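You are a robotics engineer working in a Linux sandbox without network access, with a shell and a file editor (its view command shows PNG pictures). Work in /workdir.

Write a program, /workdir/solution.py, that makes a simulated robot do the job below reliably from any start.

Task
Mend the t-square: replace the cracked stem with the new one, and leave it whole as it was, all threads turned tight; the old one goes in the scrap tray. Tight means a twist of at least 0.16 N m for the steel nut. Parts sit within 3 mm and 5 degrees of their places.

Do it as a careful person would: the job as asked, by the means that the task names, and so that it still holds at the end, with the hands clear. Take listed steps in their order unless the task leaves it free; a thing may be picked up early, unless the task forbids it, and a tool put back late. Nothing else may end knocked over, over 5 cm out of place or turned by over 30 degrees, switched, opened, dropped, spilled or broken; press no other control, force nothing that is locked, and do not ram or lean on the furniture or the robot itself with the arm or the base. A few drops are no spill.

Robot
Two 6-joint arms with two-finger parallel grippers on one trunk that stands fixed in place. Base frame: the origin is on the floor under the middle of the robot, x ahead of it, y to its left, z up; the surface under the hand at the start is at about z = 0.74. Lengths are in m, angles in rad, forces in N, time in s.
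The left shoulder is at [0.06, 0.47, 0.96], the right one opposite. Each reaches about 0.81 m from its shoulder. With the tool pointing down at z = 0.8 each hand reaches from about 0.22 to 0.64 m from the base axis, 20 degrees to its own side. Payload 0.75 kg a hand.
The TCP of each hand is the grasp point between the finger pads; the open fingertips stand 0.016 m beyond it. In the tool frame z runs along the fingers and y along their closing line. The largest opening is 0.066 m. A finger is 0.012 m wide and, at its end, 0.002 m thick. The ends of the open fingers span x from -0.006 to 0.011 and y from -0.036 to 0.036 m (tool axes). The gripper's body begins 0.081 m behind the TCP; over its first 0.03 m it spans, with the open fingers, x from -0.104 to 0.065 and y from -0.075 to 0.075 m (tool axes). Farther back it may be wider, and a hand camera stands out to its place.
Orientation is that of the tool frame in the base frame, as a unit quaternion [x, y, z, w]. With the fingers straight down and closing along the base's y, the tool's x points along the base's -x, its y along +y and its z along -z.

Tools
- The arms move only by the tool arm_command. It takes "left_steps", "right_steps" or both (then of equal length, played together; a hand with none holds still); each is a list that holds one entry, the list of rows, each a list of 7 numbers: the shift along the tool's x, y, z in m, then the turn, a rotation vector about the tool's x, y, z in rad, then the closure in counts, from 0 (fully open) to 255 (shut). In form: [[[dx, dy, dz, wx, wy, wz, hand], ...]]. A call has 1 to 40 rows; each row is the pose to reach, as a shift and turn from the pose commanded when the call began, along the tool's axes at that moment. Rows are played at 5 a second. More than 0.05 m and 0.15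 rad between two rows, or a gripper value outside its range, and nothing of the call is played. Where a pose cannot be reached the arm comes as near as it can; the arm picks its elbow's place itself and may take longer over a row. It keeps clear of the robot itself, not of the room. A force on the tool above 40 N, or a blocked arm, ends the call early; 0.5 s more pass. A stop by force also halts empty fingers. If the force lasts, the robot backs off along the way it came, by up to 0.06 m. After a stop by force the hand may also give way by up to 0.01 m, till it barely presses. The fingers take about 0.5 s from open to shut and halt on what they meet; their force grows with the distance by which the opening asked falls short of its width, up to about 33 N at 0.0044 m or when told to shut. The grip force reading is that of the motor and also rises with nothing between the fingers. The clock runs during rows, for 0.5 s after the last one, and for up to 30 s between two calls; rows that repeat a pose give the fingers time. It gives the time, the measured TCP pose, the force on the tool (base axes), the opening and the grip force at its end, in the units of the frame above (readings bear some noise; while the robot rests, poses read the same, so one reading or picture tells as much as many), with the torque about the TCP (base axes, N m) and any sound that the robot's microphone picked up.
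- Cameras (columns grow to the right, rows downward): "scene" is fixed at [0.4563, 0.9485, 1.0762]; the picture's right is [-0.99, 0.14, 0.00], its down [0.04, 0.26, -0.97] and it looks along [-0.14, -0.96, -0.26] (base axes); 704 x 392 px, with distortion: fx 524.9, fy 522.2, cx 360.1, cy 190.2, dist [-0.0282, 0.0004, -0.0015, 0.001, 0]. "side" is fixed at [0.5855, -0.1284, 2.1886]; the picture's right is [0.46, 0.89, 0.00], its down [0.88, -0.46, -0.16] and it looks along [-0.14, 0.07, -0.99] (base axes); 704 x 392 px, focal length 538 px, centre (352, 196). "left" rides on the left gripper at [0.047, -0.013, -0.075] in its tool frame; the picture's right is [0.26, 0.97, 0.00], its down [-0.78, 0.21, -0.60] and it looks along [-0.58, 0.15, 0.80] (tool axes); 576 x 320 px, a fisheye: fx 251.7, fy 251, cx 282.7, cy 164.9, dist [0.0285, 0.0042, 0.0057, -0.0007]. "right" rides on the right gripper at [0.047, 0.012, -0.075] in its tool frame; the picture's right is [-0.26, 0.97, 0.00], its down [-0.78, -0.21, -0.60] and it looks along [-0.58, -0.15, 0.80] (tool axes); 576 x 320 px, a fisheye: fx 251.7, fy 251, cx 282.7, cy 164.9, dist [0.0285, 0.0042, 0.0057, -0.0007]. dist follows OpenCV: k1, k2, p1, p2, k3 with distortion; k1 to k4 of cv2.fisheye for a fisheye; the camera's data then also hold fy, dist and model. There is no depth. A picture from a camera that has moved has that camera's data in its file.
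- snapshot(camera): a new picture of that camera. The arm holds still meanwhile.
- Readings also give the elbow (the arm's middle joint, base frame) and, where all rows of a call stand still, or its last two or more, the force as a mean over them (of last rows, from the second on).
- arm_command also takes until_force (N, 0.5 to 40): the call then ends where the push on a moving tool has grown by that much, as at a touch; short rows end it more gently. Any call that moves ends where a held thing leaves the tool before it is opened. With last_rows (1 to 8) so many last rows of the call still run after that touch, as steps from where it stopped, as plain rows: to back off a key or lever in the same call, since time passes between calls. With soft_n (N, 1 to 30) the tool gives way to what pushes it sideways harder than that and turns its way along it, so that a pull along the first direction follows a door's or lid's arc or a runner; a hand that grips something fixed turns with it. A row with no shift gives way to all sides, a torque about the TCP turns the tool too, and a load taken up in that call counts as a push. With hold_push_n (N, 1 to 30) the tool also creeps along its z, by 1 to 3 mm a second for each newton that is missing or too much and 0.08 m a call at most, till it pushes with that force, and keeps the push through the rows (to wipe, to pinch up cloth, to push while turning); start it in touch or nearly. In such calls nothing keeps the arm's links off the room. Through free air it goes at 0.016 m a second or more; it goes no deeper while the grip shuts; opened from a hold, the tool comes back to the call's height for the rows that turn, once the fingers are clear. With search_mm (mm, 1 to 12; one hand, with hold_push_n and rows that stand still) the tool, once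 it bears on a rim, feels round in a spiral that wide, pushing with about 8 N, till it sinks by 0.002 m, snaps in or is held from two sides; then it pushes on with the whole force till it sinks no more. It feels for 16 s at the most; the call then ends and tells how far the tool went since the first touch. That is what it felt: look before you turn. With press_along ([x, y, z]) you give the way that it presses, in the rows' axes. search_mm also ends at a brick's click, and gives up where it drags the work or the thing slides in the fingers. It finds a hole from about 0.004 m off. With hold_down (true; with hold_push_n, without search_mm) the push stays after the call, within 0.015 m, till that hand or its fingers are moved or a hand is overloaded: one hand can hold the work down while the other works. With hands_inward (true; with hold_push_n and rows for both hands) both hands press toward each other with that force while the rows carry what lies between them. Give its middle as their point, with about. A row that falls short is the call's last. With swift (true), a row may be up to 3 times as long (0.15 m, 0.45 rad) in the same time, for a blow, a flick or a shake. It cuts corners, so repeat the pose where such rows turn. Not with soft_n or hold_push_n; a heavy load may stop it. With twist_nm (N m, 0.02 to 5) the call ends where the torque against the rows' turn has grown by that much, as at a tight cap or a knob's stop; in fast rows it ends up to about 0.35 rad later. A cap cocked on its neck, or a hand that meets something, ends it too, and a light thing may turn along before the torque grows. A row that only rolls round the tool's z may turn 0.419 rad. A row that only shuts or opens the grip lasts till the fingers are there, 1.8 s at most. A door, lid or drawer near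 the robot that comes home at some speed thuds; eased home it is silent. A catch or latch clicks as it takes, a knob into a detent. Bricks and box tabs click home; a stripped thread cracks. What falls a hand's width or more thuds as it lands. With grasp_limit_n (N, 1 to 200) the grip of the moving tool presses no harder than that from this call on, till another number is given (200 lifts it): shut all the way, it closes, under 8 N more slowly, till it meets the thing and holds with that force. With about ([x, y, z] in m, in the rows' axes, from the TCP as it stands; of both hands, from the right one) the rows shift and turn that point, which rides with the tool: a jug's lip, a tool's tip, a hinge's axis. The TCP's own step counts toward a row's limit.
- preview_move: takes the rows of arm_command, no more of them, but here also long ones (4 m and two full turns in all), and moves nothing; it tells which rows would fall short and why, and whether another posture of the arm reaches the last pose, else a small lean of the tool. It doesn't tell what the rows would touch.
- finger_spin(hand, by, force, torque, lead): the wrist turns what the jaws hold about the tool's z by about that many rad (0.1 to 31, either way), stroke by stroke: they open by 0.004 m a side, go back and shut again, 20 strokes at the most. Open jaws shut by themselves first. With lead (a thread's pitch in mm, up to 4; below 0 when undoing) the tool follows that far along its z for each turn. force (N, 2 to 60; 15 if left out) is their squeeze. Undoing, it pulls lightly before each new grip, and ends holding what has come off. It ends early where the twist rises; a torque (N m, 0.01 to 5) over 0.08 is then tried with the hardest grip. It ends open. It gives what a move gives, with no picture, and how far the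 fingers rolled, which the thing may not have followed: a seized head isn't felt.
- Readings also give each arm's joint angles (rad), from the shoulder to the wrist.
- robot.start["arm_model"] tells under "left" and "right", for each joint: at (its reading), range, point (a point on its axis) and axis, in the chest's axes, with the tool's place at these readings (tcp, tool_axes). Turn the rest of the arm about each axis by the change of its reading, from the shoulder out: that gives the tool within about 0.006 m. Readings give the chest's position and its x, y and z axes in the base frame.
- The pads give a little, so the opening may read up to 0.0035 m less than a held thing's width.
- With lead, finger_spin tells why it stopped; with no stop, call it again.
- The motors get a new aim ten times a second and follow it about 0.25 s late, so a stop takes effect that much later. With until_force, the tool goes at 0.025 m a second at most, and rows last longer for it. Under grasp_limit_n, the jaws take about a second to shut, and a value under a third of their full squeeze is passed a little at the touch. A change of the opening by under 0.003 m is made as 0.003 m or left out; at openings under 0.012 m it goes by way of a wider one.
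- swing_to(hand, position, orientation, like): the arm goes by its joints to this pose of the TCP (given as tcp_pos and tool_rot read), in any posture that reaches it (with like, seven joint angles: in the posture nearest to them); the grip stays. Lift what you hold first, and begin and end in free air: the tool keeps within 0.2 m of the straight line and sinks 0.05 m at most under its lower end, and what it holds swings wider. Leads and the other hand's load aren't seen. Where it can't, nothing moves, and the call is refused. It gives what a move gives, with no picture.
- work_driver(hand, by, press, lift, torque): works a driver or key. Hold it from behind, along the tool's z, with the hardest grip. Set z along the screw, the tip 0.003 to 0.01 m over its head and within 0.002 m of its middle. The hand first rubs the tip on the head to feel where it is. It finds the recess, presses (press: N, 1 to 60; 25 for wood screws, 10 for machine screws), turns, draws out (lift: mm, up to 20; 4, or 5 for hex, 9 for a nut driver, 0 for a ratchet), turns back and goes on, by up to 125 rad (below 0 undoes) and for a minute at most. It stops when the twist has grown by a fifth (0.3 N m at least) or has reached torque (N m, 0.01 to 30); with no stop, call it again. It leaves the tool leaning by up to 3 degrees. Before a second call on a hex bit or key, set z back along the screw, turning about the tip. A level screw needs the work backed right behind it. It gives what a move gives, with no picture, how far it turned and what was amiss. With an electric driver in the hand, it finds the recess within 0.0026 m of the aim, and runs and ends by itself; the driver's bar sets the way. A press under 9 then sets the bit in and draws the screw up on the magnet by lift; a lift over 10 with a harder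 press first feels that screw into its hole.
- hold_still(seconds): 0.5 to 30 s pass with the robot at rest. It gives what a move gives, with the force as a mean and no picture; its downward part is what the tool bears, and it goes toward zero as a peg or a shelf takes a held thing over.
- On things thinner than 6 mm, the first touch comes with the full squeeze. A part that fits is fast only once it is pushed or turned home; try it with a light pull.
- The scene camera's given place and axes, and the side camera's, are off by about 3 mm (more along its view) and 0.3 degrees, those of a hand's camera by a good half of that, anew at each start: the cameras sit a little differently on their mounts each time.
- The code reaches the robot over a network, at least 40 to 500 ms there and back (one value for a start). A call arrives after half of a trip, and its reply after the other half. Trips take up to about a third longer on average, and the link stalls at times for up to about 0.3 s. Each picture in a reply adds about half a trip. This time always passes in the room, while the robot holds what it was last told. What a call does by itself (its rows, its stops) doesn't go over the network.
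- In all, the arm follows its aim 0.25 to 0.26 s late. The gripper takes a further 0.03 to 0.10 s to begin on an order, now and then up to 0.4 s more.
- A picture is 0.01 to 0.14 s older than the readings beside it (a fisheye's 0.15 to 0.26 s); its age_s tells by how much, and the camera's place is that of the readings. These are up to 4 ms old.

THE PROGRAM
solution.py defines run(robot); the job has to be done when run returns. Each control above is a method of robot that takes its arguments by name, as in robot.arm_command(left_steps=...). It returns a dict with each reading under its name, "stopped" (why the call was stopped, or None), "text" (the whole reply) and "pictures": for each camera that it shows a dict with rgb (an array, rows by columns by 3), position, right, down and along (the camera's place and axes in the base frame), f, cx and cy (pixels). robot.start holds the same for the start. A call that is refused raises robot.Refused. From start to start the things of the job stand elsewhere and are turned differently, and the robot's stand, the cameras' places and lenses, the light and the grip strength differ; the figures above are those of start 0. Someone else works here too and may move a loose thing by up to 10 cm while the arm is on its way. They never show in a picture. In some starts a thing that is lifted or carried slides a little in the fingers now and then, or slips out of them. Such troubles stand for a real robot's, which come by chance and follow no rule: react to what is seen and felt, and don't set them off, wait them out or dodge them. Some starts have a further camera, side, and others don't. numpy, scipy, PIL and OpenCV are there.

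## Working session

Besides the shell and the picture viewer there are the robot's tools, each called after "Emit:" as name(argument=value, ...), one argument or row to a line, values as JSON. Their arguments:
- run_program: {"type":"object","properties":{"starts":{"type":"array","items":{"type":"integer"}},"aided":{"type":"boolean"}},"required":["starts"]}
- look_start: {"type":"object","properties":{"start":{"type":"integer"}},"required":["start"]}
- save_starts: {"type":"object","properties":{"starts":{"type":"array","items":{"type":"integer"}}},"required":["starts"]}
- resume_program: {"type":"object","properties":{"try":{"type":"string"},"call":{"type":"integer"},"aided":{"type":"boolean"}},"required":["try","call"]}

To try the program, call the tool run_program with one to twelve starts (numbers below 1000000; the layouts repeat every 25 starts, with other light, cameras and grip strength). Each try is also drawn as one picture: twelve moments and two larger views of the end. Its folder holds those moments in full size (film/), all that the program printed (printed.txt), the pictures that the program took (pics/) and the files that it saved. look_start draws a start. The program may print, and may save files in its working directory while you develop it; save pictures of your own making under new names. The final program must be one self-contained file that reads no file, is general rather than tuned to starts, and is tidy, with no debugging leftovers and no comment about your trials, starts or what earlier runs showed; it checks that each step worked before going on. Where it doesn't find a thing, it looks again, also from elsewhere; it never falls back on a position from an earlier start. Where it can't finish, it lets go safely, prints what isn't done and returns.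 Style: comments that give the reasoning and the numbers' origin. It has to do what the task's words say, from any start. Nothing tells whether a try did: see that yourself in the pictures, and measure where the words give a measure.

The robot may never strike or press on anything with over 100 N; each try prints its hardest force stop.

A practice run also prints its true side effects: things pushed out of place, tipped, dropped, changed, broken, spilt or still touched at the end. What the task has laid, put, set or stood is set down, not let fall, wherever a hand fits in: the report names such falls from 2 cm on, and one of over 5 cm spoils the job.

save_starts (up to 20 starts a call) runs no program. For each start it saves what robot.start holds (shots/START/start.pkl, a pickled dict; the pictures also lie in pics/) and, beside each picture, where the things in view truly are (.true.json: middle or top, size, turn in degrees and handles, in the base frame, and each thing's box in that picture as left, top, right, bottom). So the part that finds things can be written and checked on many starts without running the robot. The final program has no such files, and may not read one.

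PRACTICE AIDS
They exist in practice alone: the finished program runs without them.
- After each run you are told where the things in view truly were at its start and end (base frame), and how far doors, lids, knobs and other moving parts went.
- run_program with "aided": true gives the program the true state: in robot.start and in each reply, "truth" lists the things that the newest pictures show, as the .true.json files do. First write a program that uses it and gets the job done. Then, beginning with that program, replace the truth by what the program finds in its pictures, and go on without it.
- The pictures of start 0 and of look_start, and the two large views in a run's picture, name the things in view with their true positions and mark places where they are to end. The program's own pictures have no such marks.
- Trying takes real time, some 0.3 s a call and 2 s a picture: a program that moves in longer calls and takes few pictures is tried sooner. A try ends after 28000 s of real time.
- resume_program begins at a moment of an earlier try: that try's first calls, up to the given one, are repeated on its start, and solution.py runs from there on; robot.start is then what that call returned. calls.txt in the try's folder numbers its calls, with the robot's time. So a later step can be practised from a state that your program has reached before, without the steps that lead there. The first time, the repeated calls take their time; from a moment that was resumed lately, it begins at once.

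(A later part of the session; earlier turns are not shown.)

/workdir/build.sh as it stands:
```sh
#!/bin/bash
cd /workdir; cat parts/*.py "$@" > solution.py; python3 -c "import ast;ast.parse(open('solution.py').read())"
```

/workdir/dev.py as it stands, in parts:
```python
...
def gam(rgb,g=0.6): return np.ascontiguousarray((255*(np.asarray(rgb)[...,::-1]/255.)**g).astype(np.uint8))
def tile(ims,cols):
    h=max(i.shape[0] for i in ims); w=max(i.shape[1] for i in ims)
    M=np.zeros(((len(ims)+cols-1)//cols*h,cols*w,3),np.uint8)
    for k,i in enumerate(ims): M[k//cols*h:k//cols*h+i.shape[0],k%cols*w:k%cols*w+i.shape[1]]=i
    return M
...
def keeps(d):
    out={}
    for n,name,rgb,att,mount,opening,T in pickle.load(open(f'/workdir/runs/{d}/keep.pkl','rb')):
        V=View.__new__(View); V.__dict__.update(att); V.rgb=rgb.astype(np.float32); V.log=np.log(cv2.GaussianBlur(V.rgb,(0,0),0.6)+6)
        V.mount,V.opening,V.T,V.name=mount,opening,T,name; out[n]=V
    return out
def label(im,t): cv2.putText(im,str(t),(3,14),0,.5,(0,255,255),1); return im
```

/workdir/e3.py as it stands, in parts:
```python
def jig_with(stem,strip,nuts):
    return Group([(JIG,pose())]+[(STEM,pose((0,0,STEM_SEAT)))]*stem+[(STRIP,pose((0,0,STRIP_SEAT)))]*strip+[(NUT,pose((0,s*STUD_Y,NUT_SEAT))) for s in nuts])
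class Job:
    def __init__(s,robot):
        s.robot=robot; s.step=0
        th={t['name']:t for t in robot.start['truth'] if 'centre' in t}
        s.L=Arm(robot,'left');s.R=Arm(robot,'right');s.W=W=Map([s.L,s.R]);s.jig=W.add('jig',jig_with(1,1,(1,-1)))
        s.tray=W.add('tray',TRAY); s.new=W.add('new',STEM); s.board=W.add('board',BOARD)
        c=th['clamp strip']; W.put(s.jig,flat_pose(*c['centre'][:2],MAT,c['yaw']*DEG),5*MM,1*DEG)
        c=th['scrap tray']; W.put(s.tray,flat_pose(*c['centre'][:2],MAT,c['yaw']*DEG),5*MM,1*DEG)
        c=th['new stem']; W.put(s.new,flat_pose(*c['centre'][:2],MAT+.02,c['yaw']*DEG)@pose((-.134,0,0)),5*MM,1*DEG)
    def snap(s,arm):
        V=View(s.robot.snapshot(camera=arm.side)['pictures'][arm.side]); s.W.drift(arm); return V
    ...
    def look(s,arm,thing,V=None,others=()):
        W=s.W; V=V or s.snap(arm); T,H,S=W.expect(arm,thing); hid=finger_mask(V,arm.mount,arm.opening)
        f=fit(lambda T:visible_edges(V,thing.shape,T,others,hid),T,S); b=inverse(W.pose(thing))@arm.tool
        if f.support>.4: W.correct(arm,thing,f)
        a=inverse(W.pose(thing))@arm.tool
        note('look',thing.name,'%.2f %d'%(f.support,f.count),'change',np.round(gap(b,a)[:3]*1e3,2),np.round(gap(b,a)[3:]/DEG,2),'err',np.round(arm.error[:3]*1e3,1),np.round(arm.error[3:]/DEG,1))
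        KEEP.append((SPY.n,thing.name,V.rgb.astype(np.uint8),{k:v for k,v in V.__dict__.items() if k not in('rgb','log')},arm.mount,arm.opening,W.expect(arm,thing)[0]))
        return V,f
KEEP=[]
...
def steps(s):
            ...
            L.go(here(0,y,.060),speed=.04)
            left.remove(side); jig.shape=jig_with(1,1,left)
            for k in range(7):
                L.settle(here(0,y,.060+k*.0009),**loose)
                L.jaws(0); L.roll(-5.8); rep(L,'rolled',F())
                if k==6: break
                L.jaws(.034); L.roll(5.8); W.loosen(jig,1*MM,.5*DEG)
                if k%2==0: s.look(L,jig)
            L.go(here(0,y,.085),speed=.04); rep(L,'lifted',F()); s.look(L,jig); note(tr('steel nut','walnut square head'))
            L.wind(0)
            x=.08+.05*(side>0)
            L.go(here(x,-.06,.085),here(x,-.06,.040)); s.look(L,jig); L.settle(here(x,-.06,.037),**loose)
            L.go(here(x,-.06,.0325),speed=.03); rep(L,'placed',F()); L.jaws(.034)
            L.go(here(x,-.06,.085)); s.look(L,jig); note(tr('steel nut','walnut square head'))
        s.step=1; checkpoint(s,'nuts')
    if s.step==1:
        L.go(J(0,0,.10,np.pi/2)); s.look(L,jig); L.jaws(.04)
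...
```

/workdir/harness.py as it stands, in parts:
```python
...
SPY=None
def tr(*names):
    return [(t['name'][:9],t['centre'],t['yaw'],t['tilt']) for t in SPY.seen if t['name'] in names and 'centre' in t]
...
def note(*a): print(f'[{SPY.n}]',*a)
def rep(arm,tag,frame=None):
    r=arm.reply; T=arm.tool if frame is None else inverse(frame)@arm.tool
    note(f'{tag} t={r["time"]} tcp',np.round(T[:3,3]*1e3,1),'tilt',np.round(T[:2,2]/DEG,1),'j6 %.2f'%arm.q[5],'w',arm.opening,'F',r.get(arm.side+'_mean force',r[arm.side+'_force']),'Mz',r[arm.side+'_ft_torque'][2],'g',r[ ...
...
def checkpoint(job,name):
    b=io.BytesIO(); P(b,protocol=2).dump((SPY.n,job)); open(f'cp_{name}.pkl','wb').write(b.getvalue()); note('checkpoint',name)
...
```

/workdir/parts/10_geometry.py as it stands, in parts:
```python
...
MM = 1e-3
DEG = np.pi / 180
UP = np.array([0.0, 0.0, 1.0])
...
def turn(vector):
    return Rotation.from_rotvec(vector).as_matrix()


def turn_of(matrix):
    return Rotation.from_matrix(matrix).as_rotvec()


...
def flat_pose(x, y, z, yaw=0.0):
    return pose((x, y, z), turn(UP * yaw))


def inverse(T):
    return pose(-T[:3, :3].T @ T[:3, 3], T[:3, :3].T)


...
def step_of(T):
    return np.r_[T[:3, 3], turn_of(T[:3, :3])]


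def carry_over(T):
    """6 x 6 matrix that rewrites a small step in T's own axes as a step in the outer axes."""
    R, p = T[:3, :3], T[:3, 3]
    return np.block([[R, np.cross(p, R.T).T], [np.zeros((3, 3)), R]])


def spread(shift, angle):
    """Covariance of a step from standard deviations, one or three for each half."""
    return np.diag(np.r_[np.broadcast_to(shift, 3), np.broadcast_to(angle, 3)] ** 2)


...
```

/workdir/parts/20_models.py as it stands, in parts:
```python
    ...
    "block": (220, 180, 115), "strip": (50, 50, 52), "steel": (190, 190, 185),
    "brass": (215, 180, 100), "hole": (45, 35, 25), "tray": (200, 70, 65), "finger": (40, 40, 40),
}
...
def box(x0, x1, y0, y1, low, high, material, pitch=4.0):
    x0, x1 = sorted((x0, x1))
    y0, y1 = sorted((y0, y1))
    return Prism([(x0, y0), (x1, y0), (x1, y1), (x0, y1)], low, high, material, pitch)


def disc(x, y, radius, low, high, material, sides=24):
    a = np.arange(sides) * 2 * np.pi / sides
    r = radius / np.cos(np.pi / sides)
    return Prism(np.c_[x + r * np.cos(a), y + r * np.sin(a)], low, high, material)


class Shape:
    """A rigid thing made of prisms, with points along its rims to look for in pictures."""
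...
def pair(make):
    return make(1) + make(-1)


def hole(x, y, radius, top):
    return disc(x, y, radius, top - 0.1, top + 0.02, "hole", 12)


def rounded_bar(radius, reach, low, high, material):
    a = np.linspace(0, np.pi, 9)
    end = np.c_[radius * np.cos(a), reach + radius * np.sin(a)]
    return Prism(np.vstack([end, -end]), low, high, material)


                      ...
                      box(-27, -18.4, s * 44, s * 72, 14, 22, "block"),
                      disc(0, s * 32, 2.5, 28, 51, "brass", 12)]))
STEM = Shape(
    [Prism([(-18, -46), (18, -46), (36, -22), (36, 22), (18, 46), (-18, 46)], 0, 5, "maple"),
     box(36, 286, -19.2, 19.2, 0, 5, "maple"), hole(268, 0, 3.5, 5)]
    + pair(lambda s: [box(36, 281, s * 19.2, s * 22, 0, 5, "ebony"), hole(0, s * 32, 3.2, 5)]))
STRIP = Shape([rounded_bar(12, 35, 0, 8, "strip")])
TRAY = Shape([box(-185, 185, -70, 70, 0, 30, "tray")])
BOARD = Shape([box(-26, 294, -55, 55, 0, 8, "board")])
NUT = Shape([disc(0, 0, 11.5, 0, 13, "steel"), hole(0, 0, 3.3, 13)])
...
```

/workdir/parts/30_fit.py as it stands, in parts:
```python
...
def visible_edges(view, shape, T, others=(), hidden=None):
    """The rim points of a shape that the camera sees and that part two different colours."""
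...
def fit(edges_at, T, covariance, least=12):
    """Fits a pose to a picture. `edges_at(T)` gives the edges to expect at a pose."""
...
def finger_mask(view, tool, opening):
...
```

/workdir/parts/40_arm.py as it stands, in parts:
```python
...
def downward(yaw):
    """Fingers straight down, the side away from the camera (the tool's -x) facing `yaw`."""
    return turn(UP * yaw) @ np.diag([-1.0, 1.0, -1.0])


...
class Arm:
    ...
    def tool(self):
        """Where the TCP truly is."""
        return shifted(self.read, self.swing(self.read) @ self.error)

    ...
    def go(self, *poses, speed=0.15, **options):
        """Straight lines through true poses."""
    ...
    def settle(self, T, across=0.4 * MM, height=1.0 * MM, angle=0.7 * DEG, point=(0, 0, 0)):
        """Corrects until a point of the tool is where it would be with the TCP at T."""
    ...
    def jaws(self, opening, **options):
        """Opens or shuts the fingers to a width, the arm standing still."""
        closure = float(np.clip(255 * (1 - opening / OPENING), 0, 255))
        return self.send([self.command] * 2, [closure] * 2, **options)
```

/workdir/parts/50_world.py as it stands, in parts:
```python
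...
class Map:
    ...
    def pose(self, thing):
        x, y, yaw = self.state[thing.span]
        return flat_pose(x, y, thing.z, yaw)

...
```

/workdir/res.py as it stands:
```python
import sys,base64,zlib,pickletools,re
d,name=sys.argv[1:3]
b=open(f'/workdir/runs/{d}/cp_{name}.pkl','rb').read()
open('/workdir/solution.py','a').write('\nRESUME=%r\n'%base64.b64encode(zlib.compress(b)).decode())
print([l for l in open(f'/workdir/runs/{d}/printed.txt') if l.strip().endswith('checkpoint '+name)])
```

View /workdir/v/a.png

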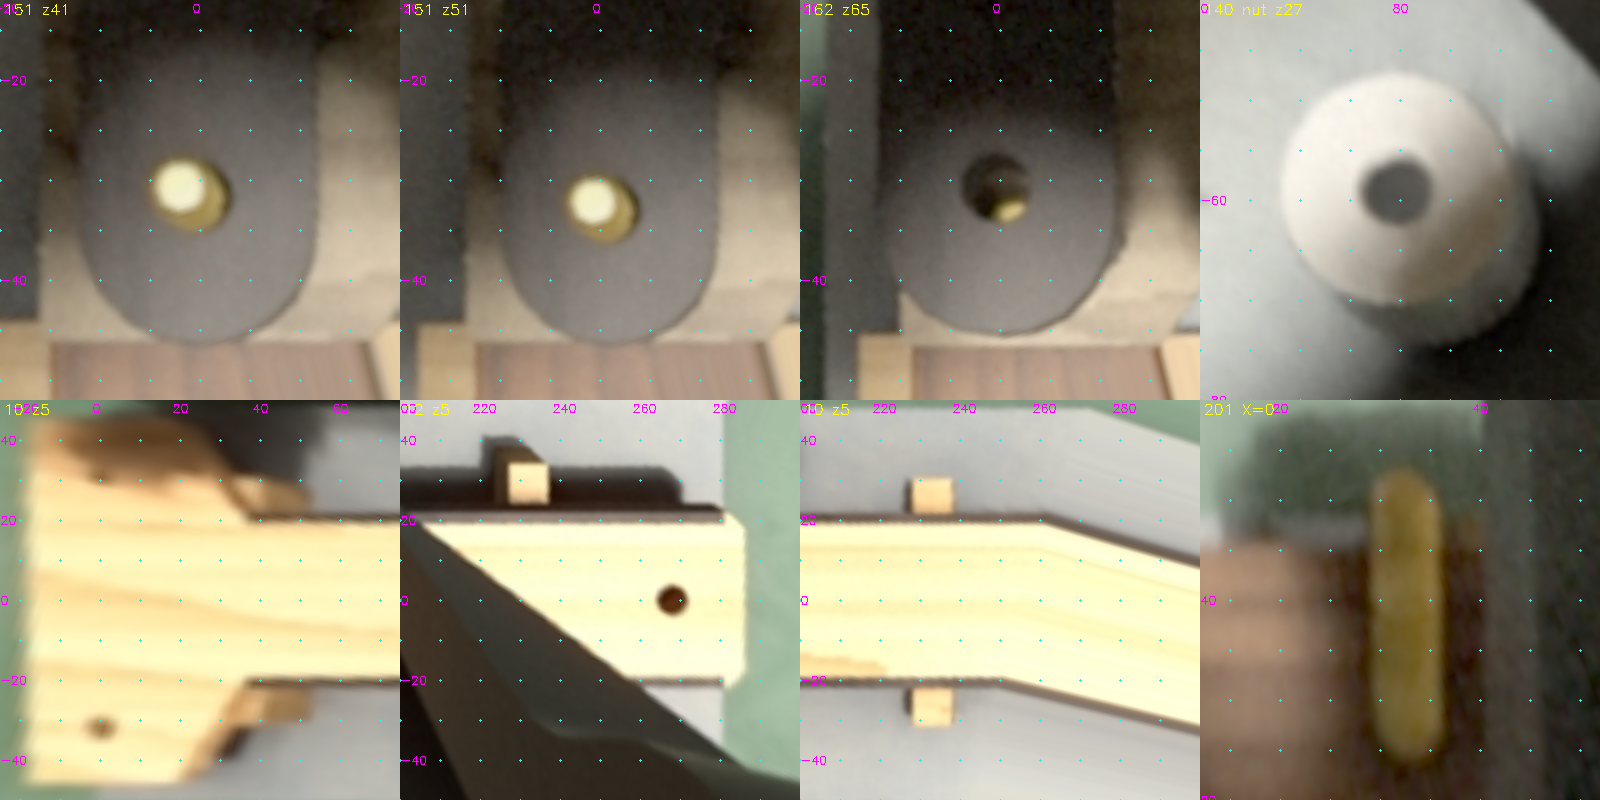

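View /workdir/v/b.png

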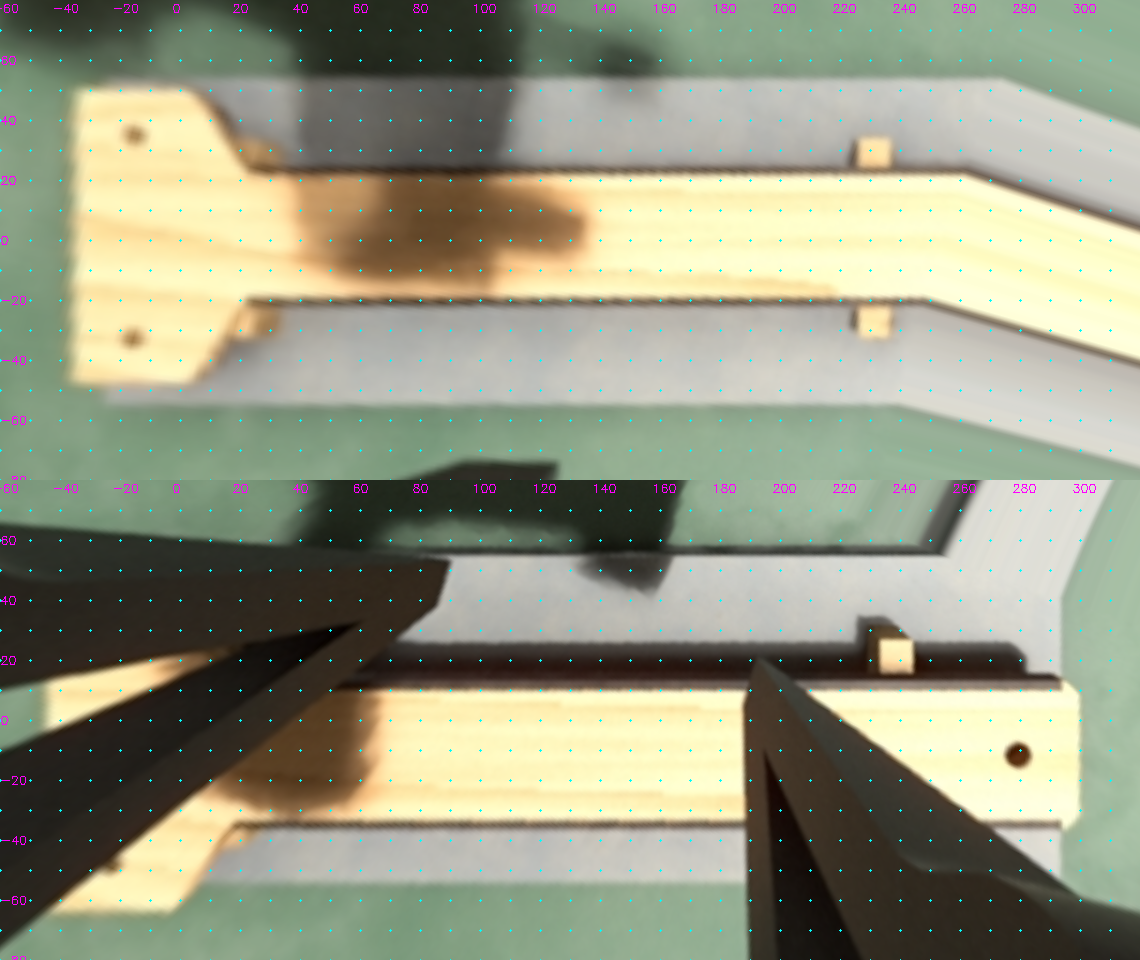

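```bash
cd /workdir && python3 - <<'EOF'
s=open('/workdir/parts/20_models.py').read()
s=s.replace('disc(0, s * 32, 2.5, 28, 51, "brass", 12)','disc(0, s * 32, 3, 28, 50.7, "brass", 12)').replace('hole(0, s * 32, 3.2, 5)','hole(0, s * 32, 3.3, 5)')
s=s.replace('STRIP = Shape([rounded_bar(12, 35, 0, 8, "strip")])','STRIP = Shape([rounded_bar(12, 35, 0, 8, "strip")] + pair(lambda s: [hole(0, s * 32, 3.3, 8)]))')
s=s.replace('BOARD = Shape([box(-26, 294, -55, 55, 0, 8, "board")])','''BOARD = Shape([box(-26, 294, -55, 55, 0, 8, "board"), box(34, 44, -32, 32, 8, 20, "block"),
               box(227, 237, -32, 32, 8, 20, "block")])''')
s=s.replace('"hole": (45, 35, 25)','"hole": (30, 25, 20)')
open('/workdir/parts/20_models.py','w').write(s)
EOF
sed -n '1,/^def steps/p' e3.py | sed '$d' > e_base.py
cat > e4.py <<'EOF'
def measure(s,arm,V,shape,T,cov,others=(),tag=''):
    cam=arm.mount@inverse(arm.tool); Tc=cam@T; A=carry_over(Tc); hid=finger_mask(V,arm.mount,arm.opening)
    oth=[(sh,cam@P) for sh,P in others]
    f=fit(lambda T:visible_edges(V,shape,T,oth,hid),Tc,A@cov@A.T); N=inverse(cam)@f.T; d=step_of(inverse(T)@N)
    sd=np.zeros(6)
    if f.count: B=np.linalg.inv(A); sd=np.sqrt(np.diag(B@f.covariance@B.T))
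    note('measure',tag,'%.2f %d'%(f.support,f.count),d[:3]*1e3,d[3:]/DEG,'sd',sd[:3]*1e3,sd[3:]/DEG)
    KEEP.append((SPY.n,tag,V.rgb.astype(np.uint8),{k:v for k,v in V.__dict__.items() if k not in('rgb','log')},arm.mount,arm.opening,f.T))
    return N if f.support>.4 else T
def about(p,shift,angle):
    A=carry_over(pose(p)); return A@spread(np.array(shift)*MM,np.array(angle)*DEG)@A.T
def steps(s):
    L,R,W,jig=s.L,s.R,s.W,s.jig
    J=lambda x,y,z,yaw:W.pose(jig)@pose((x,y,z),downward(yaw))
    F=lambda:W.pose(jig)
    loose=dict(across=.8*MM,height=1.5*MM,angle=1*DEG)
    cam=lambda a:a.mount@inverse(a.tool)
    if s.step==4:
        jig.shape=jig_with(0,0,())
        G=pose((.210,0,.003),turn((0,15*DEG,0))@downward(0))@pose((0,0,-.008))
        up=lambda z:pose(UP*z)
        R.go(up(.1)@W.pose(s.new)@G); s.look(R,s.new); R.jaws(.06)
        R.go(up(.03)@W.pose(s.new)@G); s.look(R,s.new)
        R.go(W.pose(s.new)@G,speed=.04); R.settle(W.pose(s.new)@G,**loose); s.look(R,s.new); rep(R,'at new',W.pose(s.new))
        R.jaws(0); rep(R,'shut',W.pose(s.new)); held=inverse(R.tool)@W.pose(s.new)
        R.go(up(.03)@R.tool,speed=.05); V=s.snap(R); note(tr('new stem'))
        held=inverse(R.tool)@measure(s,R,V,STEM,R.tool@held,about((.21,0,0),(2,1,2),(2,3,1)),tag='new in R')
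        H=flat_pose(.37,.125,.806,-np.pi/2)
        GL=pose((.048,0,.0125),downward(np.pi))
        L.go(pose((0,.08,.06))@H@GL); L.jaws(.066)
        R.go(up(.016)@R.tool,H@inverse(held)); V=s.snap(R); note(tr('new stem'))
        held=inverse(R.tool)@measure(s,R,V,STEM,R.tool@held,about((.21,0,0),(2,1,2),(2,3,1)),tag='new in R')
        S=R.tool@held; note('S',S[:3,3],turn_of(S[:3,:3]@H[:3,:3].T)/DEG)
        L.go(up(.06)@H@GL); rep(L,'over')
        S=measure(s,L,s.snap(L),STEM,S,about((.13,0,0),(8,8,8),(3,3,3)),tag='new from L')
        L.go(up(.025)@S@GL); rep(L,'over',S)
        S=measure(s,L,s.snap(L),STEM,S,about((.05,0,0),(2,2,2),(1,1,1)),tag='new from L')
        L.go(S@GL,speed=.04); L.settle(S@GL,**loose); rep(L,'at',S)
        S=measure(s,L,s.snap(L),STEM,S,about((.05,0,0),(1,1,1),(1,1,1)),tag='new from L')
        L.jaws(0); rep(L,'shut',S); s.held=inverse(L.tool)@S
        R.jaws(.066); R.go(up(.04)@R.tool,pose((.35,-.3,.95),R.tool[:3,:3])); note(tr('new stem'))
        s.held=inverse(L.tool)@measure(s,L,s.snap(L),STEM,L.tool@s.held,about((.05,0,0),(1,1,1),(2,2,1)),tag='new in L')
        s.step=5; checkpoint(s,'handed')
    if s.step==5:
        at=lambda x,z:F()@pose((x,0,z))@inverse(s.held)
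        def both():
            V=s.snap(L); s.look(L,jig,V,[(STEM,L.mount@s.held)])
            s.held=inverse(L.tool)@measure(s,L,V,STEM,L.tool@s.held,about((.05,0,0),(.5,.5,.5),(1,2,.5)),[(jig.shape,F())],tag='new in L')
            S=inverse(F())@L.tool@s.held; note('stem in jig',S[:3,3]*1e3,turn_of(S[:3,:3])/DEG,tr('new stem','walnut square head'))
        L.go(at(.05,.066)); both()
        L.go(at(.04,.06)); both()
        for k in range(4):
            L.go(at(0,.060),speed=.05); both()
            L.go(at(0,.054),speed=.02); n=SPY.n
            ok=L.settle(at(0,.054),across=.5*MM,height=1.2*MM,point=s.held[:3,3]); note('settle',ok,SPY.n-n); both()
            L.go(at(0,.046),speed=.015); rep(L,'pressed',F()); both()
            S=inverse(F())@L.tool@s.held
            if k==3: break
            L.go(at(0,.060),speed=.03)
        L.go(at(0,.028),speed=.03); rep(L,'seated',F()); both()
        L.jaws(.06); L.go(J(.048,0,.1,np.pi)); jig.shape=jig_with(1,0,()); s.look(L,jig); note(tr('new stem','walnut square head'))
        s.step=6; checkpoint(s,'inserted')
EOF
./build.sh harness.py e_base.py e4.py; python3 res.py 007_start1 tray
```

```text
['[202] checkpoint tray\n']
```

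Emit:
resume_program(
  try="007_start1",
  call=202,
  aided=true,
)

```text
start 1: the program ran to its end; ended at 408 s after 86 calls; force stops 0; side effects: none; picture: runs/008_start1/film.png
truly, at the start (base frame, m): setting jig middle [0.39, 0.069, 0.754], turned -98.0 degrees; walnut square head middle [0.408, 0.208, 0.772], turned -98.0 degrees; new stem middle [0.461, -0.255, 0.762], turned 155.0 degrees; clamp strip middle [0.408, 0.208, 0.777], turned -98.0 degrees; steel nut middle [0.377, 0.212, 0.787], turned -98.0 degrees; steel nut middle [0.44, 0.204, 0.787], turned -98.0 degrees; cracked stem middle [0.391, 0.075, 0.771], turned -98.0 degrees; scrap tray top [0.471, 0.376, 0.744], turned -7.0 degrees; scrap tray middle [0.471, 0.376, 0.755], turned -7.0 degrees; spare stem board middle [0.461, -0.255, 0.75], turned 155.0 degrees
truly, at the end (base frame, m): setting jig middle [0.39, 0.069, 0.754], turned -98.0 degrees; walnut square head middle [0.409, 0.208, 0.772], turned -98.0 degrees; new stem middle [0.314, -0.014, 0.763], turned -63.0 degrees; clamp strip middle [0.455, 0.099, 0.758], turned 172.0 degrees; steel nut middle [0.34, 0.137, 0.76], turned -112.0 degrees; steel nut middle [0.331, 0.087, 0.76], turned -106.0 degrees; cracked stem middle [0.472, 0.38, 0.746], turned 173.0 degrees; scrap tray top [0.471, 0.375, 0.744], turned -7.0 degrees; spare stem board middle [0.461, -0.255, 0.75], turned 155.0 degrees; scrap tray middle [0.471, 0.375, 0.755], turned -7.0 degrees
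[-0.09  0.19 -0.16] [('walnut sq', [0.409, 0.208, 0.772], -98.0, 0), ('new stem', [0.314, -0.014, 0.763], -63.0, 14)]
[267] pressed t=387.0 tcp [47.5  0.3 57.4] tilt [ 0.2 -0.2] j6 2.17 w 0.0 F [0.4, -0.5, 1.5] Mz -0.02 g 19.8  
[268] look jig 0.81 34 change [0.19 0.14 0.2 ] [ 0.01 -0.02  0.  ] err [-1.4  1.4  2.5] [-1.6  1.7  1.9]
[268] measure new in L 0.02 1 [-0.   -0.01  0.  ] [-0. -0. -0.] sd [0.5  0.63 1.78] [1.   1.94 0.49]
[268] stem in jig [-0.16  0.03 45.44] [-0.32  0.04  0.22] [('walnut sq', [0.409, 0.208, 0.772], -98.0, 0), ('new stem', [0.314, -0.014, 0.763], -63.0, 14)]
[271] look jig 0.75 46 change [ 0.12 -0.42 -0.58] [-0.1  -0.01 -0.01] err [-1.6  1.1  2. ] [-1.6  1.7  1.9]
[271] measure new in L 0.04 2 [ 0.    0.01 -0.01] [ 0.   -0.01 -0.  ] sd [0.5  0.65 1.74] [1.   1.88 0.49]
[271] stem in jig [ 0.54  0.23 60.34] [-0.08  0.01 -0.24] [('walnut sq', [0.409, 0.208, 0.772], -98.0, 0), ('new stem', [0.314, -0.014, 0.763], -63.0, 14)]
[280] settle False 8
[281] look jig 0.76 41 change [0.05 0.33 0.49] [ 0.   -0.01 -0.05] err [-1.3  1.2  2.4] [-1.6  1.7  1.9]
[281] measure new in L 0.02 1 [ 0.   -0.02 -0.02] [-0.01 -0.04 -0.01] sd [0.5  0.64 1.8 ] [1.   1.97 0.5 ]
[281] stem in jig [-0.   -0.13 53.74] [-0.7   0.02  0.33] [('walnut sq', [0.409, 0.208, 0.772], -98.0, 0), ('new stem', [0.314, -0.014, 0.763], -63.0, 14)]
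[282] pressed t=402.3 tcp [46.6 -1.5 59.6] tilt [ 0.3 -0.3] j6 2.17 w 0.0 F [0.3, -0.3, 0.6] Mz 0.03 g 19.3  
[283] look jig 0.83 38 change [-0.16  0.13  0.07] [ 0.03 -0.01  0.04] err [-1.3  1.4  2.5] [-1.6  1.7  1.9]
[283] measure new in L 0.02 1 [-0.    0.01  0.  ] [0.   0.01 0.  ] sd [0.5  0.65 1.81] [1.   1.99 0.5 ]
[283] stem in jig [-1.4  -1.73 47.44] [-0.44 -0.06  0.1 ] [('walnut sq', [0.409, 0.208, 0.772], -98.0, 0), ('new stem', [0.314, -0.014, 0.763], -63.0, 14)]
[284] seated t=404.3 tcp [47.2  0.6 39. ] tilt [0.2 0.3] j6 2.17 w 0.0 F [0.1, -0.7, 1.3] Mz 0.04 g 18.7  
[285] look jig 0.92 34 change [-0.5   0.05 -0.11] [0.06 0.02 0.12] err [-1.5  1.9  2.4] [-1.6  1.7  2. ]
[285] measure new in L 0.00 0 [ 0.  0. -0.] [-0. -0.  0.] sd [0. 0. 0.] [0. 0. 0.]
[285] stem in jig [-1.2   0.84 26.78] [ 0.22  0.11 -0.34] [('walnut sq', [0.409, 0.208, 0.772], -98.0, 0), ('new stem', [0.314, -0.014, 0.763], -63.0, 14)]
[288] look jig 0.31 65 change [0. 0. 0.] [0. 0. 0.] err [-1.5  1.9  2.4] [-1.6  1.7  2. ]
[288] [('walnut sq', [0.409, 0.208, 0.772], -98.0, 0), ('new stem', [0.314, -0.014, 0.763], -63.0, 14)]
[288] checkpoint inserted
```

```bash
cd /workdir && head -32 runs/008_start1/printed.txt | cut -c1-230
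```

```text
[205] look new 0.84 145 change [ 0.58 -3.93  0.78] [-0.42 -0.01  0.16] err [1.8 2.  0.9] [-3.3 -0.6  1.8]
[208] look new 0.83 126 change [1.25 0.53 0.33] [-0.09 -0.18  0.32] err [0.8 2.8 1.2] [-3.1 -0.6  2.1]
[210] look new 0.86 125 change [-0.4   0.05  0.24] [-0.06 -0.26  0.25] err [0.8 2.5 1.4] [-2.8 -0.5  2.4]
[210] at new t=320.0 tcp [211.8  -0.2  10.6] tilt [-14.2  -0.3] j6 -1.70 w 0.06 F [-1.4, -2.5, 1.7] Mz -0.01 g 0.2  
[211] shut t=321.6 tcp [211.1  -1.   10.5] tilt [-14.5  -0.3] j6 -1.69 w 0.043 F [-3.02, -2.17, 2.43] Mz -0.02 g 26.3  
[213] [('new stem', [0.459, -0.257, 0.789], 154.0, 1)]
[213] measure new in R 0.87 111 [-0.35 -0.29  2.05] [ 0.35  0.54 -0.23] sd [0.7  0.41 1.49] [1.58 0.39 0.1 ]
[218] [('new stem', [0.316, -0.012, 0.779], -63.0, 12)]
[218] measure new in R 0.03 4 [ 0.01 -0.55 -0.06] [ 0.1  -0.04  0.06] sd [ 2.    3.07 11.13] [1.96 2.99 0.84]
[218] S [0.31 0.13 0.79] [-1.42 -1.51 11.76]
[219] over t=337.8 tcp [369.7  76.6 879.9] tilt [ 0.2 -0. ] j6 2.47 w 0.066 F [-0.9, 2.5, 0.3] Mz -0.04 g 0.0  
[220] measure new from L 0.05 6 [  0.1  -15.     8.23] [-0.3   0.81  1.46] sd [7.93 6.43 7.76] [2.82 2.88 2.66]
[221] over t=339.6 tcp [47.8  2.8 34.9] tilt [-0.5 -0. ] j6 2.77 w 0.066 F [3.2, -5.2, -2.1] Mz 0.0 g 0.1  
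[222] measure new from L 0.04 6 [-0.51  3.24  0.56] [-0.03 -0.    0.21] sd [1.13 1.09 1.93] [0.99 1.   0.95]
[224] at t=342.6 tcp [47.9  0.1 13. ] tilt [0.3 0.2] j6 2.77 w 0.066 F [0.4, -0.5, 1.5] Mz -0.04 g 0.0  
[225] measure new from L 0.02 3 [ 0.01  0.09 -0.03] [-0.   -0.02 -0.01] sd [0.97 0.78 1.24] [1.   0.97 0.88]
[226] shut t=344.2 tcp [47.9  0.2 12.2] tilt [0.3 0.2] j6 2.78 w 0.0 F [0.56, -0.93, 1.59] Mz -0.02 g 19.7  
[228] [('new stem', [0.314, -0.014, 0.763], -63.0, 14)]
[229] measure new in L 0.02 1 [0.   0.04 0.02] [-0.02 -0.01 -0.01] sd [1.   1.1  2.01] [1.99 1.99 0.98]
[229] checkpoint handed
[231] look jig 0.81 21 change [-0.04 -0.68  0.14] [-0.07 -0.19  0.23] err [-2.2  1.1  2.7] [-1.5  1.6  1.9]
[231] measure new in L 0.00 0 [0. 0. 0.] [0.   0.01 0.  ] sd [0. 0. 0.] [0. 0. 0.]
[231] stem in jig [49.66 -1.99 65.33] [-0.24 -0.59  0.49] [('walnut sq', [0.409, 0.208, 0.772], -98.0, 0), ('new stem', [0.314, -0.014, 0.763], -63.0, 14)]
[233] look jig 0.85 22 change [ 0.03 -0.03 -0.09] [ 0.02 -0.   -0.03] err [-2.2  1.1  2.6] [-1.4  1.6  1.8]
[233] measure new in L 0.04 2 [ 0.   -0.04 -0.23] [-0.02 -0.31 -0.05] sd [0.5  0.65 1.69] [1.   1.79 0.48]
[233] stem in jig [42.01  0.77 60.52] [ 0.11 -0.02 -0.16] [('walnut sq', [0.409, 0.208, 0.772], -98.0, 0), ('new stem', [0.314, -0.014, 0.763], -63.0, 14)]
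[235] look jig 0.80 49 change [ 0.42  0.32 -0.31] [-0.16 -0.05 -0.03] err [-1.7  0.9  2.2] [-1.6  1.7  1.8]
[235] measure new in L 0.00 0 [0.   0.01 0.02] [0.   0.03 0.  ] sd [0. 0. 0.] [0. 0. 0.]
[235] stem in jig [ 0.18 -0.4  57.51] [-0.2   0.1  -0.24] [('walnut sq', [0.409, 0.208, 0.772], -98.0, 0), ('new stem', [0.314, -0.014, 0.763], -63.0, 14)]
[237] settle True 1
[238] look jig 0.77 43 change [-0.18  0.03  0.06] [-0.03  0.02  0.03] err [-1.8  1.1  2.3] [-1.6  1.7  1.8]
[238] measure new in L 0.00 0 [ 0.  0. -0.] [ 0. -0. -0.] sd [0. 0. 0.] [0. 0. 0.]
```

```bash
cd /workdir && python3 - <<'EOF'
from dev import *
K=keeps('008_start1'); ns=sorted(K)[:12]; print(ns)
cv2.imwrite('v/a.png',tile([label(gam(K[n].rgb,.7),n) for n in ns[:9]],3))
EOF
```

```text
[205, 208, 210, 213, 218, 220, 222, 225, 229, 231, 233, 235]
```

View /workdir/v/a.png

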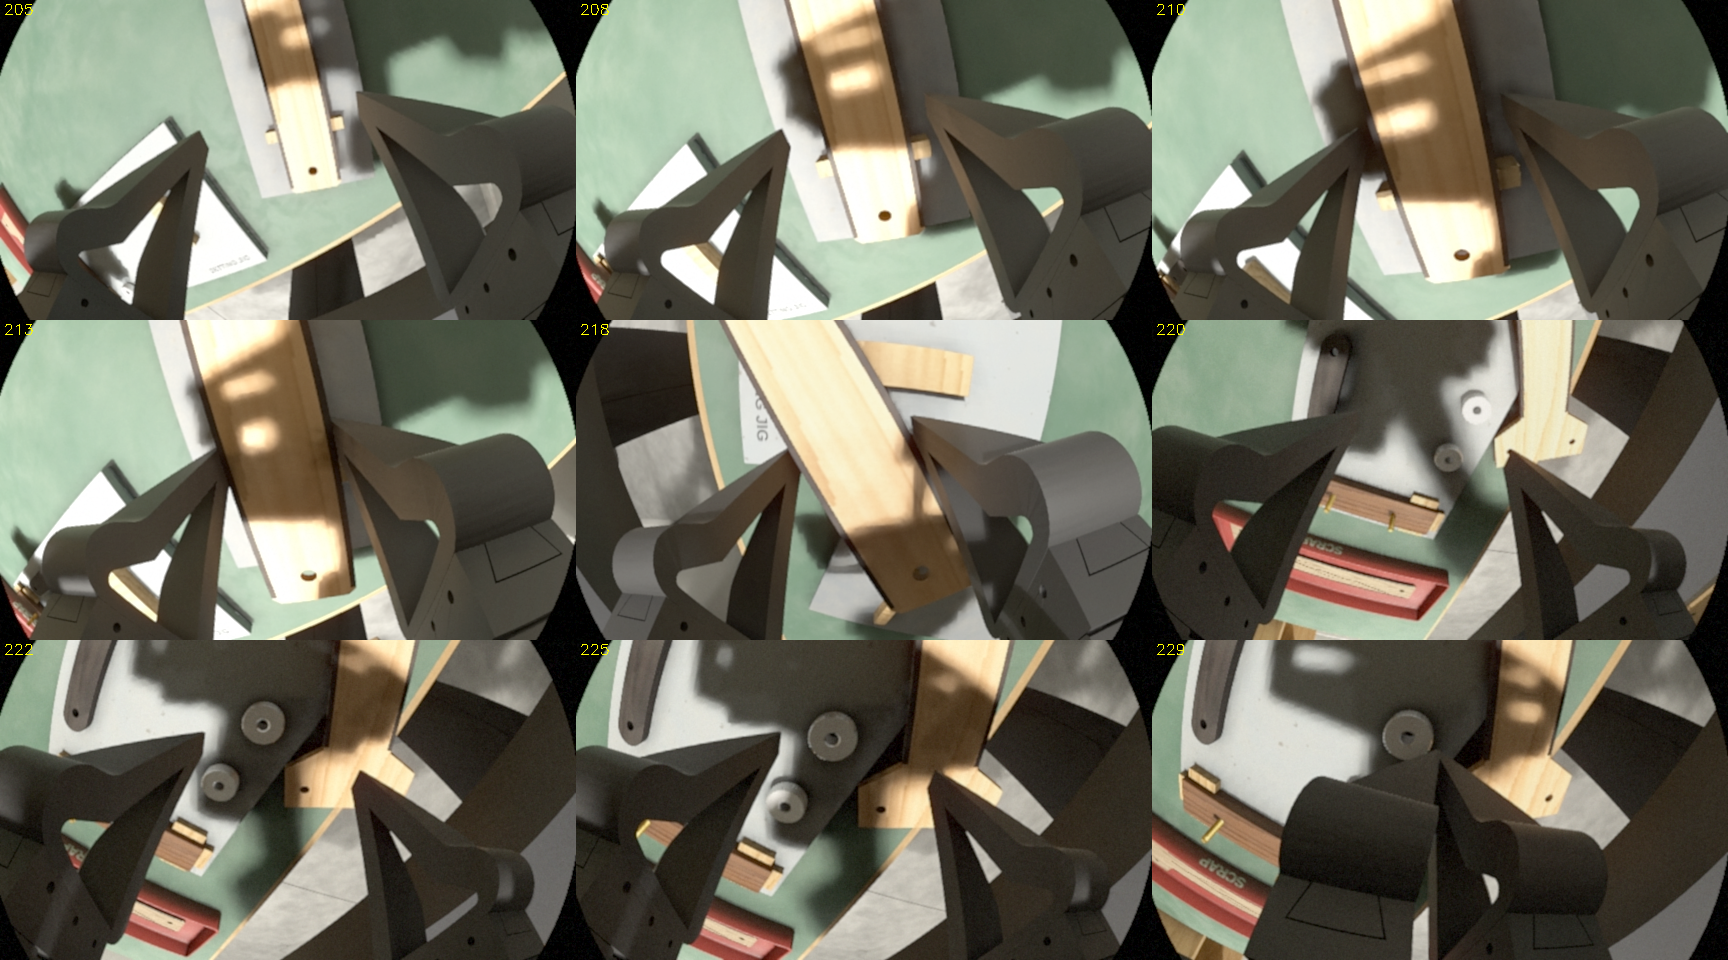

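```bash
cd /workdir && python3 - <<'EOF'
from dev import *
L=pickle.load(open('runs/008_start1/log.pkl','rb'))
for n,name,kw,r in L:
    if 211<=n<=219 and name=='arm_command':
        rows=(kw.get('right_steps') or kw.get('left_steps'))[0]
        print(n,list(kw),len(rows),r['time'],r['right_tcp_pos'],r['right_gripper_width'],r['right_grasp_force'],r['right_force'],r['right_joint angles'],r['stopped'],[l for l in r['text'].split('\n') if not l.startswith(('left','right','chest','time'))],[(t['centre'],t['yaw'],t['tilt']) for t in r.get('truth',[]) if t['name']=='new stem' and 'centre' in t])
EOF
cat runs/008_start1/calls.txt | sed -n '211,220p'; ls runs/008_start1/film
```

```text
211 ['right_steps'] 2 321.6 [0.391, -0.225, 0.7691] 0.043 26.3 [-3.1, -3.1, 3.5] [0.728, 0.506, 0.0, 1.932, -0.321, 0.634, -1.691] None [] [([0.462, -0.254, 0.763], 155.0, 0)]
212 ['right_steps'] 4 323.2 [0.388, -0.2263, 0.7959] 0.043 26.6 [0.9, 0.2, -4.2] [0.726, 0.44, 0.0, 1.925, -0.278, 0.717, -1.733] None [] [([0.459, -0.257, 0.789], 154.0, 1)]
214 ['left_steps'] 3 324.9 [0.3884, -0.226, 0.7963] 0.043 25.8 [0.6, -0.5, -3.1] [0.726, 0.44, 0.0, 1.925, -0.278, 0.717, -1.733] None [] [([0.459, -0.256, 0.789], 154.0, 1)]
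215 ['left_steps'] 2 326.2 [0.3887, -0.2258, 0.7967] 0.043 26.4 [1.2, 0.4, -2.5] [0.726, 0.438, 0.0, 1.923, -0.278, 0.717, -1.733] None [] [([0.46, -0.256, 0.79], 154.0, 1)]
216 ['right_steps'] 27 332.3 [0.3962, -0.1534, 0.8156] 0.049 25.9 [10.9, -1.3, -0.6] [0.703, 0.677, 0.0, 1.4, 0.127, 1.246, 0.642] None [] [([0.332, -0.176, 0.798], 19.0, 7)]
217 ['right_steps'] 15 336.0 [0.3513, -0.0804, 0.8075] 0.0488 26.2 [-2.7, 3.1, -3.8] [0.843, 0.585, 0.0, 1.614, 0.29, 0.826, 2.059] None [] [([0.316, -0.012, 0.779], -63.0, 12)]
219 ['left_steps'] 4 337.8 [0.3509, -0.0803, 0.8077] 0.0488 25.7 [-3.2, 3.6, -4.4] [0.845, 0.583, 0.0, 1.616, 0.29, 0.826, 2.065] None [] [([0.316, -0.012, 0.779], -63.0, 12)]
211 321.6 s arm_command
212 323.2 s arm_command
213 323.4 s snapshot
214 324.9 s arm_command
215 326.2 s arm_command
216 332.3 s arm_command
217 336.0 s arm_command
218 336.2 s snapshot
219 337.8 s arm_command
220 338.0 s snapshot
00_0s.png
01_24s.png
02_42s.png
03_68s.png
04_91s.png
05_119s.png
06_141s.png
07_178s.png
08_222s.png
09_275s.png
10_332s.png
11_408s.png
```

```bash
cd /workdir && python3 - <<'EOF'
s=open('e4.py').read()
s=s.replace("G=pose((.210,0,.003),turn((0,15*DEG,0))@downward(0))@pose((0,0,-.008))","G=pose((.255,0,.003),turn((0,20*DEG,0))@downward(np.pi))@pose((0,0,-.008))")
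s=s.replace("about((.21,0,0)","about((.25,0,0)")
s=s.replace("H=flat_pose(.37,.125,.806,-np.pi/2)","H=flat_pose(.41,.15,.81,-np.pi/2)")
s=s.replace("GL=pose((.048,0,.0125),downward(np.pi))","GL=pose((.052,0,.003),turn((0,-10*DEG,0))@downward(0))@pose((0,0,-.009))")
s=s.replace("L.go(pose((0,.08,.06))@H@GL)","L.go(pose((0,.08,.08))@H@GL)")
s=s.replace("R.go(up(.016)@R.tool,H@inverse(held))","R.go(up(.02)@R.tool,H@inverse(held))")
s=s.replace("L.go(up(.06)@H@GL); rep(L,'over')","L.go(up(.05)@S@GL); rep(L,'over')")
s=s.replace("L.jaws(0); rep(L,'shut',S);","L.jaws(0); rep(L,'shut',S); assert L.opening>.04\n        ").replace("\n         s.held","\n        s.held")
s=s.replace("L.go(at(.05,.066)); both()\n        L.go(at(.04,.06)); both()","L.go(at(0,.07)); both()")
s=s.replace("L.go(J(.048,0,.1,np.pi))","L.go(pose(UP*.05)@L.tool)")
s=s.replace("L.go(at(0,.060),speed=.05); both()","L.go(at(0,.060),speed=.05)")
open('e4.py','w').write(s)
EOF
./build.sh harness.py e_base.py e4.py; python3 res.py 007_start1 tray
```

```text
['[202] checkpoint tray\n']
```

Emit:
resume_program(
  try="007_start1",
  call=202,
  aided=true,
)

```text
start 1: the program ran to its end; ended at 396 s after 75 calls; force stops 0; side effects: none; picture: runs/009_start1/film.png
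truly, at the start (base frame, m): setting jig middle [0.39, 0.069, 0.754], turned -98.0 degrees; walnut square head middle [0.408, 0.208, 0.772], turned -98.0 degrees; new stem middle [0.461, -0.255, 0.762], turned 155.0 degrees; clamp strip middle [0.408, 0.208, 0.777], turned -98.0 degrees; steel nut middle [0.377, 0.212, 0.787], turned -98.0 degrees; steel nut middle [0.44, 0.204, 0.787], turned -98.0 degrees; cracked stem middle [0.391, 0.075, 0.771], turned -98.0 degrees; scrap tray top [0.471, 0.376, 0.744], turned -7.0 degrees; scrap tray middle [0.471, 0.376, 0.755], turned -7.0 degrees; spare stem board middle [0.461, -0.255, 0.75], turned 155.0 degrees
truly, at the end (base frame, m): setting jig middle [0.39, 0.069, 0.754], turned -98.0 degrees; walnut square head middle [0.409, 0.208, 0.772], turned -98.0 degrees; new stem middle [0.395, 0.073, 0.782], turned -96.0 degrees; clamp strip middle [0.455, 0.099, 0.758], turned 172.0 degrees; steel nut middle [0.34, 0.137, 0.76], turned -112.0 degrees; steel nut middle [0.331, 0.087, 0.76], turned -106.0 degrees; cracked stem middle [0.472, 0.38, 0.746], turned 173.0 degrees; scrap tray top [0.471, 0.375, 0.744], turned -7.0 degrees; spare stem board middle [0.461, -0.255, 0.75], turned 155.0 degrees; scrap tray middle [0.471, 0.375, 0.755], turned -7.0 degrees
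72], -98.0, 0), ('new stem', [0.392, 0.074, 0.789], -98.0, 0)]
[258] settle True 2
[259] look jig 0.84 70 change [0.28 0.25 0.41] [-0.05  0.03 -0.02] err [-1.1  1.9  3. ] [-2.2  1.3  1.8]
[259] measure new in L 0.89 247 [-0.01 -0.01  0.01] [ 0.03  0.03 -0.  ] sd [0.17 0.16 0.31] [0.5  0.14 0.06]
[259] stem in jig [ 0.21 -0.11 53.97] [ 0.09  0.09 -0.1 ] [('walnut sq', [0.408, 0.208, 0.772], -98.0, 0), ('new stem', [0.391, 0.075, 0.796], -98.0, 0)]
[260] pressed t=378.8 tcp [49.4 -0.7 58.2] tilt [ 9.8 -1.1] j6 -1.16 w 0.043 F [0.1, -0.3, 0.2] Mz -0.02 g 25.8  
[261] look jig 0.83 80 change [ 0.29 -0.1  -0.08] [-0.05  0.    0.06] err [-1.   1.6  2.9] [-2.2  1.3  1.8]
[261] measure new in L 0.88 246 [-0.01  0.04  0.04] [ 0.01  0.09 -0.02] sd [0.19 0.16 0.28] [0.46 0.13 0.07]
[261] stem in jig [ 0.04 -0.6  46.12] [-0.34  0.28 -0.38] [('walnut sq', [0.408, 0.208, 0.772], -98.0, 0), ('new stem', [0.39, 0.075, 0.788], -98.0, 1)]
[269] settle True 5
[270] look jig 0.93 79 change [-0.06  0.15  0.09] [-0.    0.05 -0.03] err [-0.9  1.7  3. ] [-2.2  1.4  1.8]
[270] measure new in L 0.88 245 [ 0.02 -0.01  0.08] [0.07 0.08 0.  ] sd [0.16 0.15 0.29] [0.48 0.13 0.06]
[270] stem in jig [-0.21 -0.29 53.64] [-0.2   0.53  0.12] [('walnut sq', [0.408, 0.208, 0.772], -98.0, 0), ('new stem', [0.391, 0.075, 0.795], -97.0, 1)]
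[271] pressed t=390.8 tcp [50.8  2.2 60.3] tilt [10.  -0.4] j6 -1.15 w 0.043 F [0.3, 0.1, 4.2] Mz 0.0 g 25.8  
[272] look jig 0.86 76 change [ 0.05 -0.01  0.02] [-0.02  0.   -0.02] err [-0.9  1.6  3. ] [-2.2  1.4  1.8]
[272] measure new in L 0.87 232 [-0.07  0.03  3.04] [-0.04  3.41 -0.03] sd [0.14 0.15 0.27] [0.44 0.14 0.06]
[272] stem in jig [ 1.17  2.08 51.28] [0.33 3.58 0.15] [('walnut sq', [0.408, 0.208, 0.772], -98.0, 0), ('new stem', [0.393, 0.074, 0.785], -97.0, 4)]
[273] seated t=392.9 tcp [54.4  5.6 55.2] tilt [14.9  1. ] j6 -1.28 w 0.043 F [-3.3, 2.9, 23.9] Mz -0.07 g 25.5  
[274] look jig 0.63 57 change [0.11 0.15 0.25] [ 0.1  -0.15  0.03] err [-0.7  1.6  3.3] [-2.2  1.2  1.8]
[274] measure new in L 0.67 155 [ 0.06 -0.01  5.79] [ 0.56  5.69 -0.13] sd [0.39 0.24 0.47] [0.61 0.2  0.11]
[274] stem in jig [ 5.77  5.85 47.79] [2.45 4.12 0.07] [('walnut sq', [0.409, 0.208, 0.772], -98.0, 0), ('new stem', [0.397, 0.069, 0.782], -97.0, 5)]
[277] look jig 0.24 102 change [0. 0. 0.] [0. 0. 0.] err [-0.7  1.6  3.3] [-2.2  1.2  1.8]
[277] [('walnut sq', [0.409, 0.208, 0.772], -98.0, 0), ('new stem', [0.395, 0.073, 0.782], -96.0, 5)]
[277] checkpoint inserted
```

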